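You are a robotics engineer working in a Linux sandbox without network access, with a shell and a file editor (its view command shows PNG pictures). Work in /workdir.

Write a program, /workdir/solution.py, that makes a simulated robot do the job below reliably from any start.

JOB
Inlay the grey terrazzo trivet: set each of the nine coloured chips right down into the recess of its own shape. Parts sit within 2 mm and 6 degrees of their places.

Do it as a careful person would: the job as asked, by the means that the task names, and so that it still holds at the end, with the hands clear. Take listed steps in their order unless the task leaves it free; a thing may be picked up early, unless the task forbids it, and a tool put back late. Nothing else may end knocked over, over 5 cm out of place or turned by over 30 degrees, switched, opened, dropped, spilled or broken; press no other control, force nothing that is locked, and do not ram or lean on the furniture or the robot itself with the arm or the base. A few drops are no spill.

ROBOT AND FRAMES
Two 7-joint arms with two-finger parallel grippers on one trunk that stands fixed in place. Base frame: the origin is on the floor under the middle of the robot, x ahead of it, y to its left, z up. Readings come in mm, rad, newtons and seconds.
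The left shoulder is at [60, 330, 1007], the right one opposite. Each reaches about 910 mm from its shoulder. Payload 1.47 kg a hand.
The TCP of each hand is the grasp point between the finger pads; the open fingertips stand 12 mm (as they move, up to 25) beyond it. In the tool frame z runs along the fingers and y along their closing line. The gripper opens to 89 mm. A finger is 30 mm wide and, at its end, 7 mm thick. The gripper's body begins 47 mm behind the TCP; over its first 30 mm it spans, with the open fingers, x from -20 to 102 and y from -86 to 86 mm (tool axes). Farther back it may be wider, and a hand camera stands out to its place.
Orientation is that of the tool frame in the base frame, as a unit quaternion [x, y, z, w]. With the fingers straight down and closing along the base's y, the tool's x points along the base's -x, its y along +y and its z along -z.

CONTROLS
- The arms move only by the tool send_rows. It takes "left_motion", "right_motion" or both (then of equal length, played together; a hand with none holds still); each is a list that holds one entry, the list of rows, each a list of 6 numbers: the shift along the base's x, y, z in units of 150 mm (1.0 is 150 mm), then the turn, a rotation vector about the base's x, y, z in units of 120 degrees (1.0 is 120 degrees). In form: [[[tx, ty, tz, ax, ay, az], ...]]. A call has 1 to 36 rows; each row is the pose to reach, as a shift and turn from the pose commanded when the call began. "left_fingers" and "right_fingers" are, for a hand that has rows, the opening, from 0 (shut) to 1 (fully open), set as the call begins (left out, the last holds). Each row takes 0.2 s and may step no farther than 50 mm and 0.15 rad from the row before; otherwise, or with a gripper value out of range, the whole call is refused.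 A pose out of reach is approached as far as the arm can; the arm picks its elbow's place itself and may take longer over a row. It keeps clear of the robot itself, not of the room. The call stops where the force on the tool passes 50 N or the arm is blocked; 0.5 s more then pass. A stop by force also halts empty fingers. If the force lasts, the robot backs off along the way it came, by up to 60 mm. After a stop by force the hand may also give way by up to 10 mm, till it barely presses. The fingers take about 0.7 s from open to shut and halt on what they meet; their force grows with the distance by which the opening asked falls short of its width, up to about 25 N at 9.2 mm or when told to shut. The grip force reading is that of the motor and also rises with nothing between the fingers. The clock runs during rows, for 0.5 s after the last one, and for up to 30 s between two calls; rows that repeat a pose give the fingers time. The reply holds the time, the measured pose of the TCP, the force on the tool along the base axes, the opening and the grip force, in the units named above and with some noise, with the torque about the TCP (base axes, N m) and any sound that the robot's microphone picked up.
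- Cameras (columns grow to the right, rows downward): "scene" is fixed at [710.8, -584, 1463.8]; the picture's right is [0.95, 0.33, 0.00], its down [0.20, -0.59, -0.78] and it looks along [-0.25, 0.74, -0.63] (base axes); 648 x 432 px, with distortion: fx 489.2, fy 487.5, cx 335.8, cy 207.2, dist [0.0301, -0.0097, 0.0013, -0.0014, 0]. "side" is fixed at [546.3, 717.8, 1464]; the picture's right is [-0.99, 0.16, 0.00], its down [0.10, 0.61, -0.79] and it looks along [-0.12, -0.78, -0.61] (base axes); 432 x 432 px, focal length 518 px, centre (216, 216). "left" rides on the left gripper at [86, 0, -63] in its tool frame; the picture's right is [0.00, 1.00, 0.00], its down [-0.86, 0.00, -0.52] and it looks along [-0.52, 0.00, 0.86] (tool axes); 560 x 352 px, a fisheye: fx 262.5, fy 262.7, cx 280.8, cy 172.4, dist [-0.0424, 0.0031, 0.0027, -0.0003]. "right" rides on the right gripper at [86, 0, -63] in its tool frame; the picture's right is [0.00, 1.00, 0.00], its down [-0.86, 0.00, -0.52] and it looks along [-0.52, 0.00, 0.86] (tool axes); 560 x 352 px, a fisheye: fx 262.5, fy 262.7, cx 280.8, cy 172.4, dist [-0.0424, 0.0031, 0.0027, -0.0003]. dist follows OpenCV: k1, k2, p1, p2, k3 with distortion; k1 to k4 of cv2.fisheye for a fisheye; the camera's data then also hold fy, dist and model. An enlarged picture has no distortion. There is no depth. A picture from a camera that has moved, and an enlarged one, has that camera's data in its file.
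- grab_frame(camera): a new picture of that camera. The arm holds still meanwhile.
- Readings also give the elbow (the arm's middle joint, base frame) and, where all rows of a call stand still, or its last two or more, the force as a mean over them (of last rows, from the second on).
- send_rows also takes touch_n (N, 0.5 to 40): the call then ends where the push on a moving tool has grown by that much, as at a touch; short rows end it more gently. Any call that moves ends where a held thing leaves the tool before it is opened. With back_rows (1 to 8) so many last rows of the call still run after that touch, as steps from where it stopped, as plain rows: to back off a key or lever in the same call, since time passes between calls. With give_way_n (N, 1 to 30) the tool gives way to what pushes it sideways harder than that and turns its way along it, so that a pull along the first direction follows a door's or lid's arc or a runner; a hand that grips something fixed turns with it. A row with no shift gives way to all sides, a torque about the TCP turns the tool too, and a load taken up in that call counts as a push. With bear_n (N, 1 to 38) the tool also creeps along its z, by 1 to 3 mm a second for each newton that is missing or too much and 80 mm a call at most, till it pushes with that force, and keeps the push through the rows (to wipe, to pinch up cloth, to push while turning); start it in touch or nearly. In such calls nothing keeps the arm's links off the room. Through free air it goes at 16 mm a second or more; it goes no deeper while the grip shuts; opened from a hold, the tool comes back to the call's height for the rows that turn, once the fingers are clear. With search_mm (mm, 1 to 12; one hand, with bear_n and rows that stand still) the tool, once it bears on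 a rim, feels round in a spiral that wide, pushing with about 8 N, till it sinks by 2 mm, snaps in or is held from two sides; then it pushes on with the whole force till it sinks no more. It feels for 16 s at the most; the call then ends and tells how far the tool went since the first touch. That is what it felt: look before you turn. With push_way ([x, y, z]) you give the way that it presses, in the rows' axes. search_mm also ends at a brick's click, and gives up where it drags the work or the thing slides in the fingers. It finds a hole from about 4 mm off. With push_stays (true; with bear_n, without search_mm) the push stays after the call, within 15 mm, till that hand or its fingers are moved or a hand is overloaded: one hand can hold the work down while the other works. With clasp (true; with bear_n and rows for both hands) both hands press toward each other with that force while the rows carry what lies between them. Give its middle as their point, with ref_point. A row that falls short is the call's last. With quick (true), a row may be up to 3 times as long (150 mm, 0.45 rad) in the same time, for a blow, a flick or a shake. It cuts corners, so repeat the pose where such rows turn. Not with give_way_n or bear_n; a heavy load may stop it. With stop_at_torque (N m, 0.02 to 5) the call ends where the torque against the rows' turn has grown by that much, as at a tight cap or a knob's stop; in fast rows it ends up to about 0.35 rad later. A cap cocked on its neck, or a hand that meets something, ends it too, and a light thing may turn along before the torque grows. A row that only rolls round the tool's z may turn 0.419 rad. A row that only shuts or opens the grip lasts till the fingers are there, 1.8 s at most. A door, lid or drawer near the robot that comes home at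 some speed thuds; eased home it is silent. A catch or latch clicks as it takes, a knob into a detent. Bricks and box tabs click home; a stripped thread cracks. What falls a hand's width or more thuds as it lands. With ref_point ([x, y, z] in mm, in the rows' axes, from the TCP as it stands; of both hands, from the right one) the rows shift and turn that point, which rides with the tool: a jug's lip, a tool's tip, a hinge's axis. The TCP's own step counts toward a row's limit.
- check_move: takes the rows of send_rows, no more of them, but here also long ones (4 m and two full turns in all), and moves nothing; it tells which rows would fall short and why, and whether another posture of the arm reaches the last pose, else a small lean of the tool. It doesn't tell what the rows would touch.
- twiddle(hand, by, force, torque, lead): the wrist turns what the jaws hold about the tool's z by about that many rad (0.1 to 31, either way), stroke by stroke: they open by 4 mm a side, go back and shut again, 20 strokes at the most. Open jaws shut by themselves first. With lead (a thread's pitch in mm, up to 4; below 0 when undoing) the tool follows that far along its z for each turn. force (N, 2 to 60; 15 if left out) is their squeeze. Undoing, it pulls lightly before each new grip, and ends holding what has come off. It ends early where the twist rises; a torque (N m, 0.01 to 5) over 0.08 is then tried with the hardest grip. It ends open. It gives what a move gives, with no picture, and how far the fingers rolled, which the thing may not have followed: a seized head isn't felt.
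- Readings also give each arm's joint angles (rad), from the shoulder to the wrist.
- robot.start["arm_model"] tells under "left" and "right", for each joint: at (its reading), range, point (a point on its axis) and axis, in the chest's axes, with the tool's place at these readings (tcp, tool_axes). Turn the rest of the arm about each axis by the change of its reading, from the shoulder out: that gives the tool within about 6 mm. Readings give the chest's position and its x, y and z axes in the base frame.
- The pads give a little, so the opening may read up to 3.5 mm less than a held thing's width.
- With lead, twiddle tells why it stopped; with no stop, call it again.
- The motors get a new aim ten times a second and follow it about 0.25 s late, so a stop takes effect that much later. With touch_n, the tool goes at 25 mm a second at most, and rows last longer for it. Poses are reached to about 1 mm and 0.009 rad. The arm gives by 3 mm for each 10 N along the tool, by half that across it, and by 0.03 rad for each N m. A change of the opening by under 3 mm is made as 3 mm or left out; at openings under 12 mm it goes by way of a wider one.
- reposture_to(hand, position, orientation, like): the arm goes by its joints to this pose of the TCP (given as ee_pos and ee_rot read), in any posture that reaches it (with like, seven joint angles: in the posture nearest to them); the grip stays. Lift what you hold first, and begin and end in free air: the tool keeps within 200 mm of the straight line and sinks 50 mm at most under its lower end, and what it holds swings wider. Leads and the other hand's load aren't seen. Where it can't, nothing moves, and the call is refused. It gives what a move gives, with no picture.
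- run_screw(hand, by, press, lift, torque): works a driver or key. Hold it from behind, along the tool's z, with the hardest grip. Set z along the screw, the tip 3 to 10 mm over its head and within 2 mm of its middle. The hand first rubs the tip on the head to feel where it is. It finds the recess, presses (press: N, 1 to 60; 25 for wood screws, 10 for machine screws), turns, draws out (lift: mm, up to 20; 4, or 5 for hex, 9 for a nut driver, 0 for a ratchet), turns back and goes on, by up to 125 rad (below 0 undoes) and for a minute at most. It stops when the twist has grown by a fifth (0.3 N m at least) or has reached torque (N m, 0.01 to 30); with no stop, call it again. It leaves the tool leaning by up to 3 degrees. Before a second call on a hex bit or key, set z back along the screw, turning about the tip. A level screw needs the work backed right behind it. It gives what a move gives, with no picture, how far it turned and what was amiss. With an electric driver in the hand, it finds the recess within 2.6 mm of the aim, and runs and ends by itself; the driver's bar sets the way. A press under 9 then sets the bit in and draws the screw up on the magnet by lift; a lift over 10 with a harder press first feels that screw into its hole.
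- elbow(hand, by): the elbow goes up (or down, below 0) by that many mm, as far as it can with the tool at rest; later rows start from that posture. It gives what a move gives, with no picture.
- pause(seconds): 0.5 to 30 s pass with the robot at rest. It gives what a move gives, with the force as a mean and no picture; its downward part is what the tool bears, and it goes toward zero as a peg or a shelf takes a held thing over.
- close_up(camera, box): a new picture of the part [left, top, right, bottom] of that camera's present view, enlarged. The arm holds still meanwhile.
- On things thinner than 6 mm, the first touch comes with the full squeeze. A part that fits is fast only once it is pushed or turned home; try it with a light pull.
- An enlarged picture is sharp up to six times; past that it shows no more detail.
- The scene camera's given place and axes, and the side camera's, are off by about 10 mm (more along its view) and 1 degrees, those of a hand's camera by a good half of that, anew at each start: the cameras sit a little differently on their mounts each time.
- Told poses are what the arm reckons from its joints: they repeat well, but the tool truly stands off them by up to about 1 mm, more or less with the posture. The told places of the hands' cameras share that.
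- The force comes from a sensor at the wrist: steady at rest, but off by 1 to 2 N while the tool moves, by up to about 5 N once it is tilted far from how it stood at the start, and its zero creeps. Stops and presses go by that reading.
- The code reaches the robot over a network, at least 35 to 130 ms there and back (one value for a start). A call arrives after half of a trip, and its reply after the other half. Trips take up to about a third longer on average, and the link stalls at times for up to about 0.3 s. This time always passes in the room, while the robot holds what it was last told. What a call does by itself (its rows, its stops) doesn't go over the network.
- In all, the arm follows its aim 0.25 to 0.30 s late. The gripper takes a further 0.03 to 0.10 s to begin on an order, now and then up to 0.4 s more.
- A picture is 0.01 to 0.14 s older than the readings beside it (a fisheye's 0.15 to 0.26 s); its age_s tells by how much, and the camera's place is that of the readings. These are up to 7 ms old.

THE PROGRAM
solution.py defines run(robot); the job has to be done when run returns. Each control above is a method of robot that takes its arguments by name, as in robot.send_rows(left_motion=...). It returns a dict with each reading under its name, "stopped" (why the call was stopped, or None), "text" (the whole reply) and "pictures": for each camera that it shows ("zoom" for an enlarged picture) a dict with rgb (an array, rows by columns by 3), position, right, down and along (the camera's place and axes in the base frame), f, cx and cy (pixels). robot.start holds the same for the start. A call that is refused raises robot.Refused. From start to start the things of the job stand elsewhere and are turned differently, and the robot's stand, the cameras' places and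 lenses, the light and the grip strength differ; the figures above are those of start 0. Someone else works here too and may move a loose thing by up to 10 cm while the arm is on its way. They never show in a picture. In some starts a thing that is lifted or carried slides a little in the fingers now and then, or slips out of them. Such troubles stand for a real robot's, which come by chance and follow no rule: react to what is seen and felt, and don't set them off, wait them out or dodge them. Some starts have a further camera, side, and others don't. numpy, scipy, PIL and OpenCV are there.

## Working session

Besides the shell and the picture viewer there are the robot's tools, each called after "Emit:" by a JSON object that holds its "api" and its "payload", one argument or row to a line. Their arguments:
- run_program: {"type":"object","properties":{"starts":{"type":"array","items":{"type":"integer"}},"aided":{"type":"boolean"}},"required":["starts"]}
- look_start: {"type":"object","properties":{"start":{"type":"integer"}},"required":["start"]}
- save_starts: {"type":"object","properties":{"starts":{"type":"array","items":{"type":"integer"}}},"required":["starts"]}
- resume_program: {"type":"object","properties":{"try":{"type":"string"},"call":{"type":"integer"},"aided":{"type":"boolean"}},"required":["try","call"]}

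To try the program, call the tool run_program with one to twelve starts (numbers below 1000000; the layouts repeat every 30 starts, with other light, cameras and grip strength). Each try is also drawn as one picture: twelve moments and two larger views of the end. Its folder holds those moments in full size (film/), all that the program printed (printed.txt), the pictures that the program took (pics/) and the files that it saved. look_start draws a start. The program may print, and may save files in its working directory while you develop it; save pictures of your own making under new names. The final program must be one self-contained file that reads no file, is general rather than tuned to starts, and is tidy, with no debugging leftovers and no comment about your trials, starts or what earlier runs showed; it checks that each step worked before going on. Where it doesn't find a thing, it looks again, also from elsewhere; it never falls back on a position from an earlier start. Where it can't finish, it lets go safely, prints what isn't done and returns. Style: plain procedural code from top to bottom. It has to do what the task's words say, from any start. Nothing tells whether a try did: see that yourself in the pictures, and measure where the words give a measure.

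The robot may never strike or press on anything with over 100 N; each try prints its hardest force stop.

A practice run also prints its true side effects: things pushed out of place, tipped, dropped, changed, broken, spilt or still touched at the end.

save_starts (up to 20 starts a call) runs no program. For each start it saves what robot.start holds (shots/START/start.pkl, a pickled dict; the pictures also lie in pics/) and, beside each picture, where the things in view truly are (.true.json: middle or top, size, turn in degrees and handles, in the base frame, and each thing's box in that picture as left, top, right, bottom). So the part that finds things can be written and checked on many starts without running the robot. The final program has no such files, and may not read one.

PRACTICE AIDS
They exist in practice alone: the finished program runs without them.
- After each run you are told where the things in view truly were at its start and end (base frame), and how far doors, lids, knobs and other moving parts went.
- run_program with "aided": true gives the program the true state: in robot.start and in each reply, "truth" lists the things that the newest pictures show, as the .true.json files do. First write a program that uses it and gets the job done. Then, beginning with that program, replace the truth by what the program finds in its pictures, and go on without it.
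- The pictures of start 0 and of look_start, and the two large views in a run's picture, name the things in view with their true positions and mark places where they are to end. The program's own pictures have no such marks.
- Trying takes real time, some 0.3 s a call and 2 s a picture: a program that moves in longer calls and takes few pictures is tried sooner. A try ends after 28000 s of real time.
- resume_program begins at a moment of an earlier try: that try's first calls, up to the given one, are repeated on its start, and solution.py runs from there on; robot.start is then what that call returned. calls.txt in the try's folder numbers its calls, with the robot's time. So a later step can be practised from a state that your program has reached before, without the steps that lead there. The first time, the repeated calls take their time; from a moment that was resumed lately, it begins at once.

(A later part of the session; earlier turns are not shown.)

View /workdir/v/s21.png

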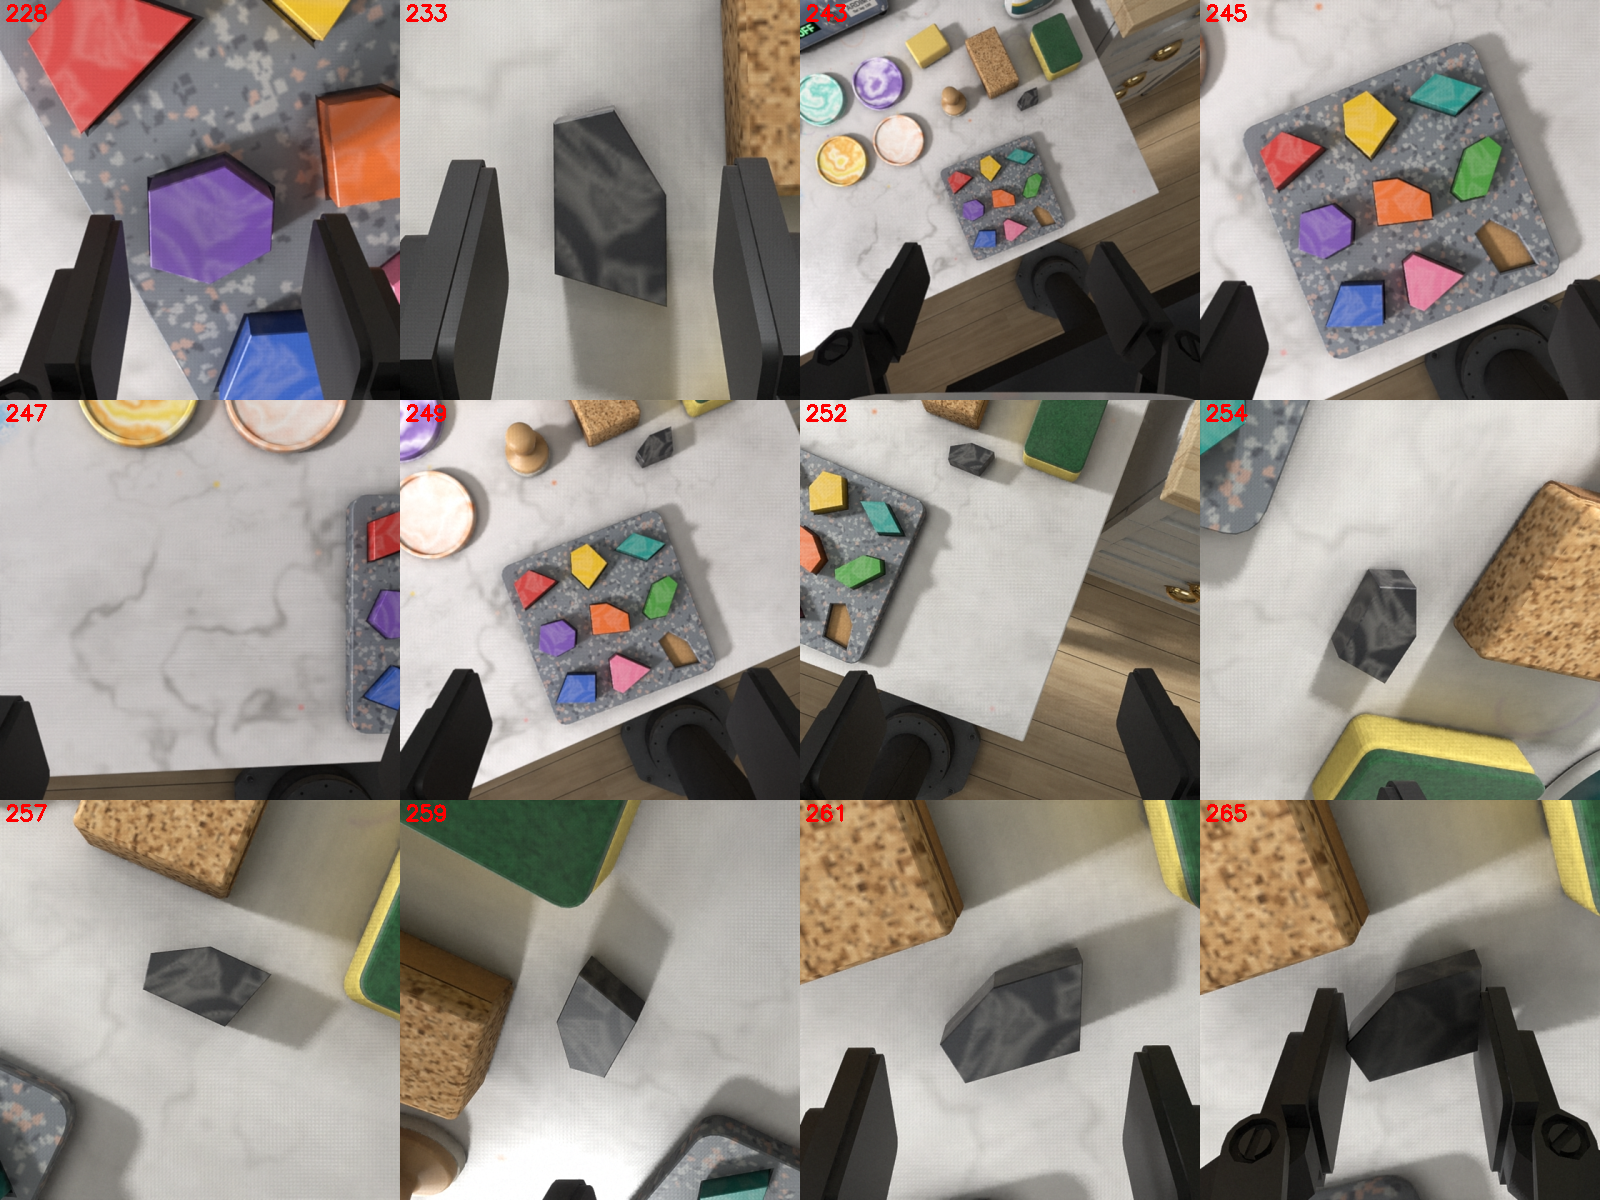

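```bash
cd /workdir && md5sum solution.py runs/024_start2[09]/solution.py runs/023_start151/solution.py && grep -nE "truth|pickle|open\(|imwrite|note\(" solution.py; grep -n "print(" solution.py; cat runs/023_*/printed.txt runs/024_*/printed.txt | sed -E 's/(red|yellow|teal|purple|orange|green|blue|pink|black) //' | sort | uniq -c
```

```text
8190caa57c856c7f4a4416da42618beb  solution.py
8190caa57c856c7f4a4416da42618beb  runs/024_start20/solution.py
8190caa57c856c7f4a4416da42618beb  runs/024_start29/solution.py
8190caa57c856c7f4a4416da42618beb  runs/023_start151/solution.py
1631:            print(f"Looking again: {trouble}.")
1652:        print(f"Giving up: {trouble}.")
1657:    print("Not set in: " + ", ".join(left) + "." if left else "All nine chips are set in.")
     16 All nine chips are set in.
      2 Looking again: the chip is not where it was.
     11 Looking again: the chip slipped out of the fingers.
      1 Looking again: the fingers met something beside the chip.
```

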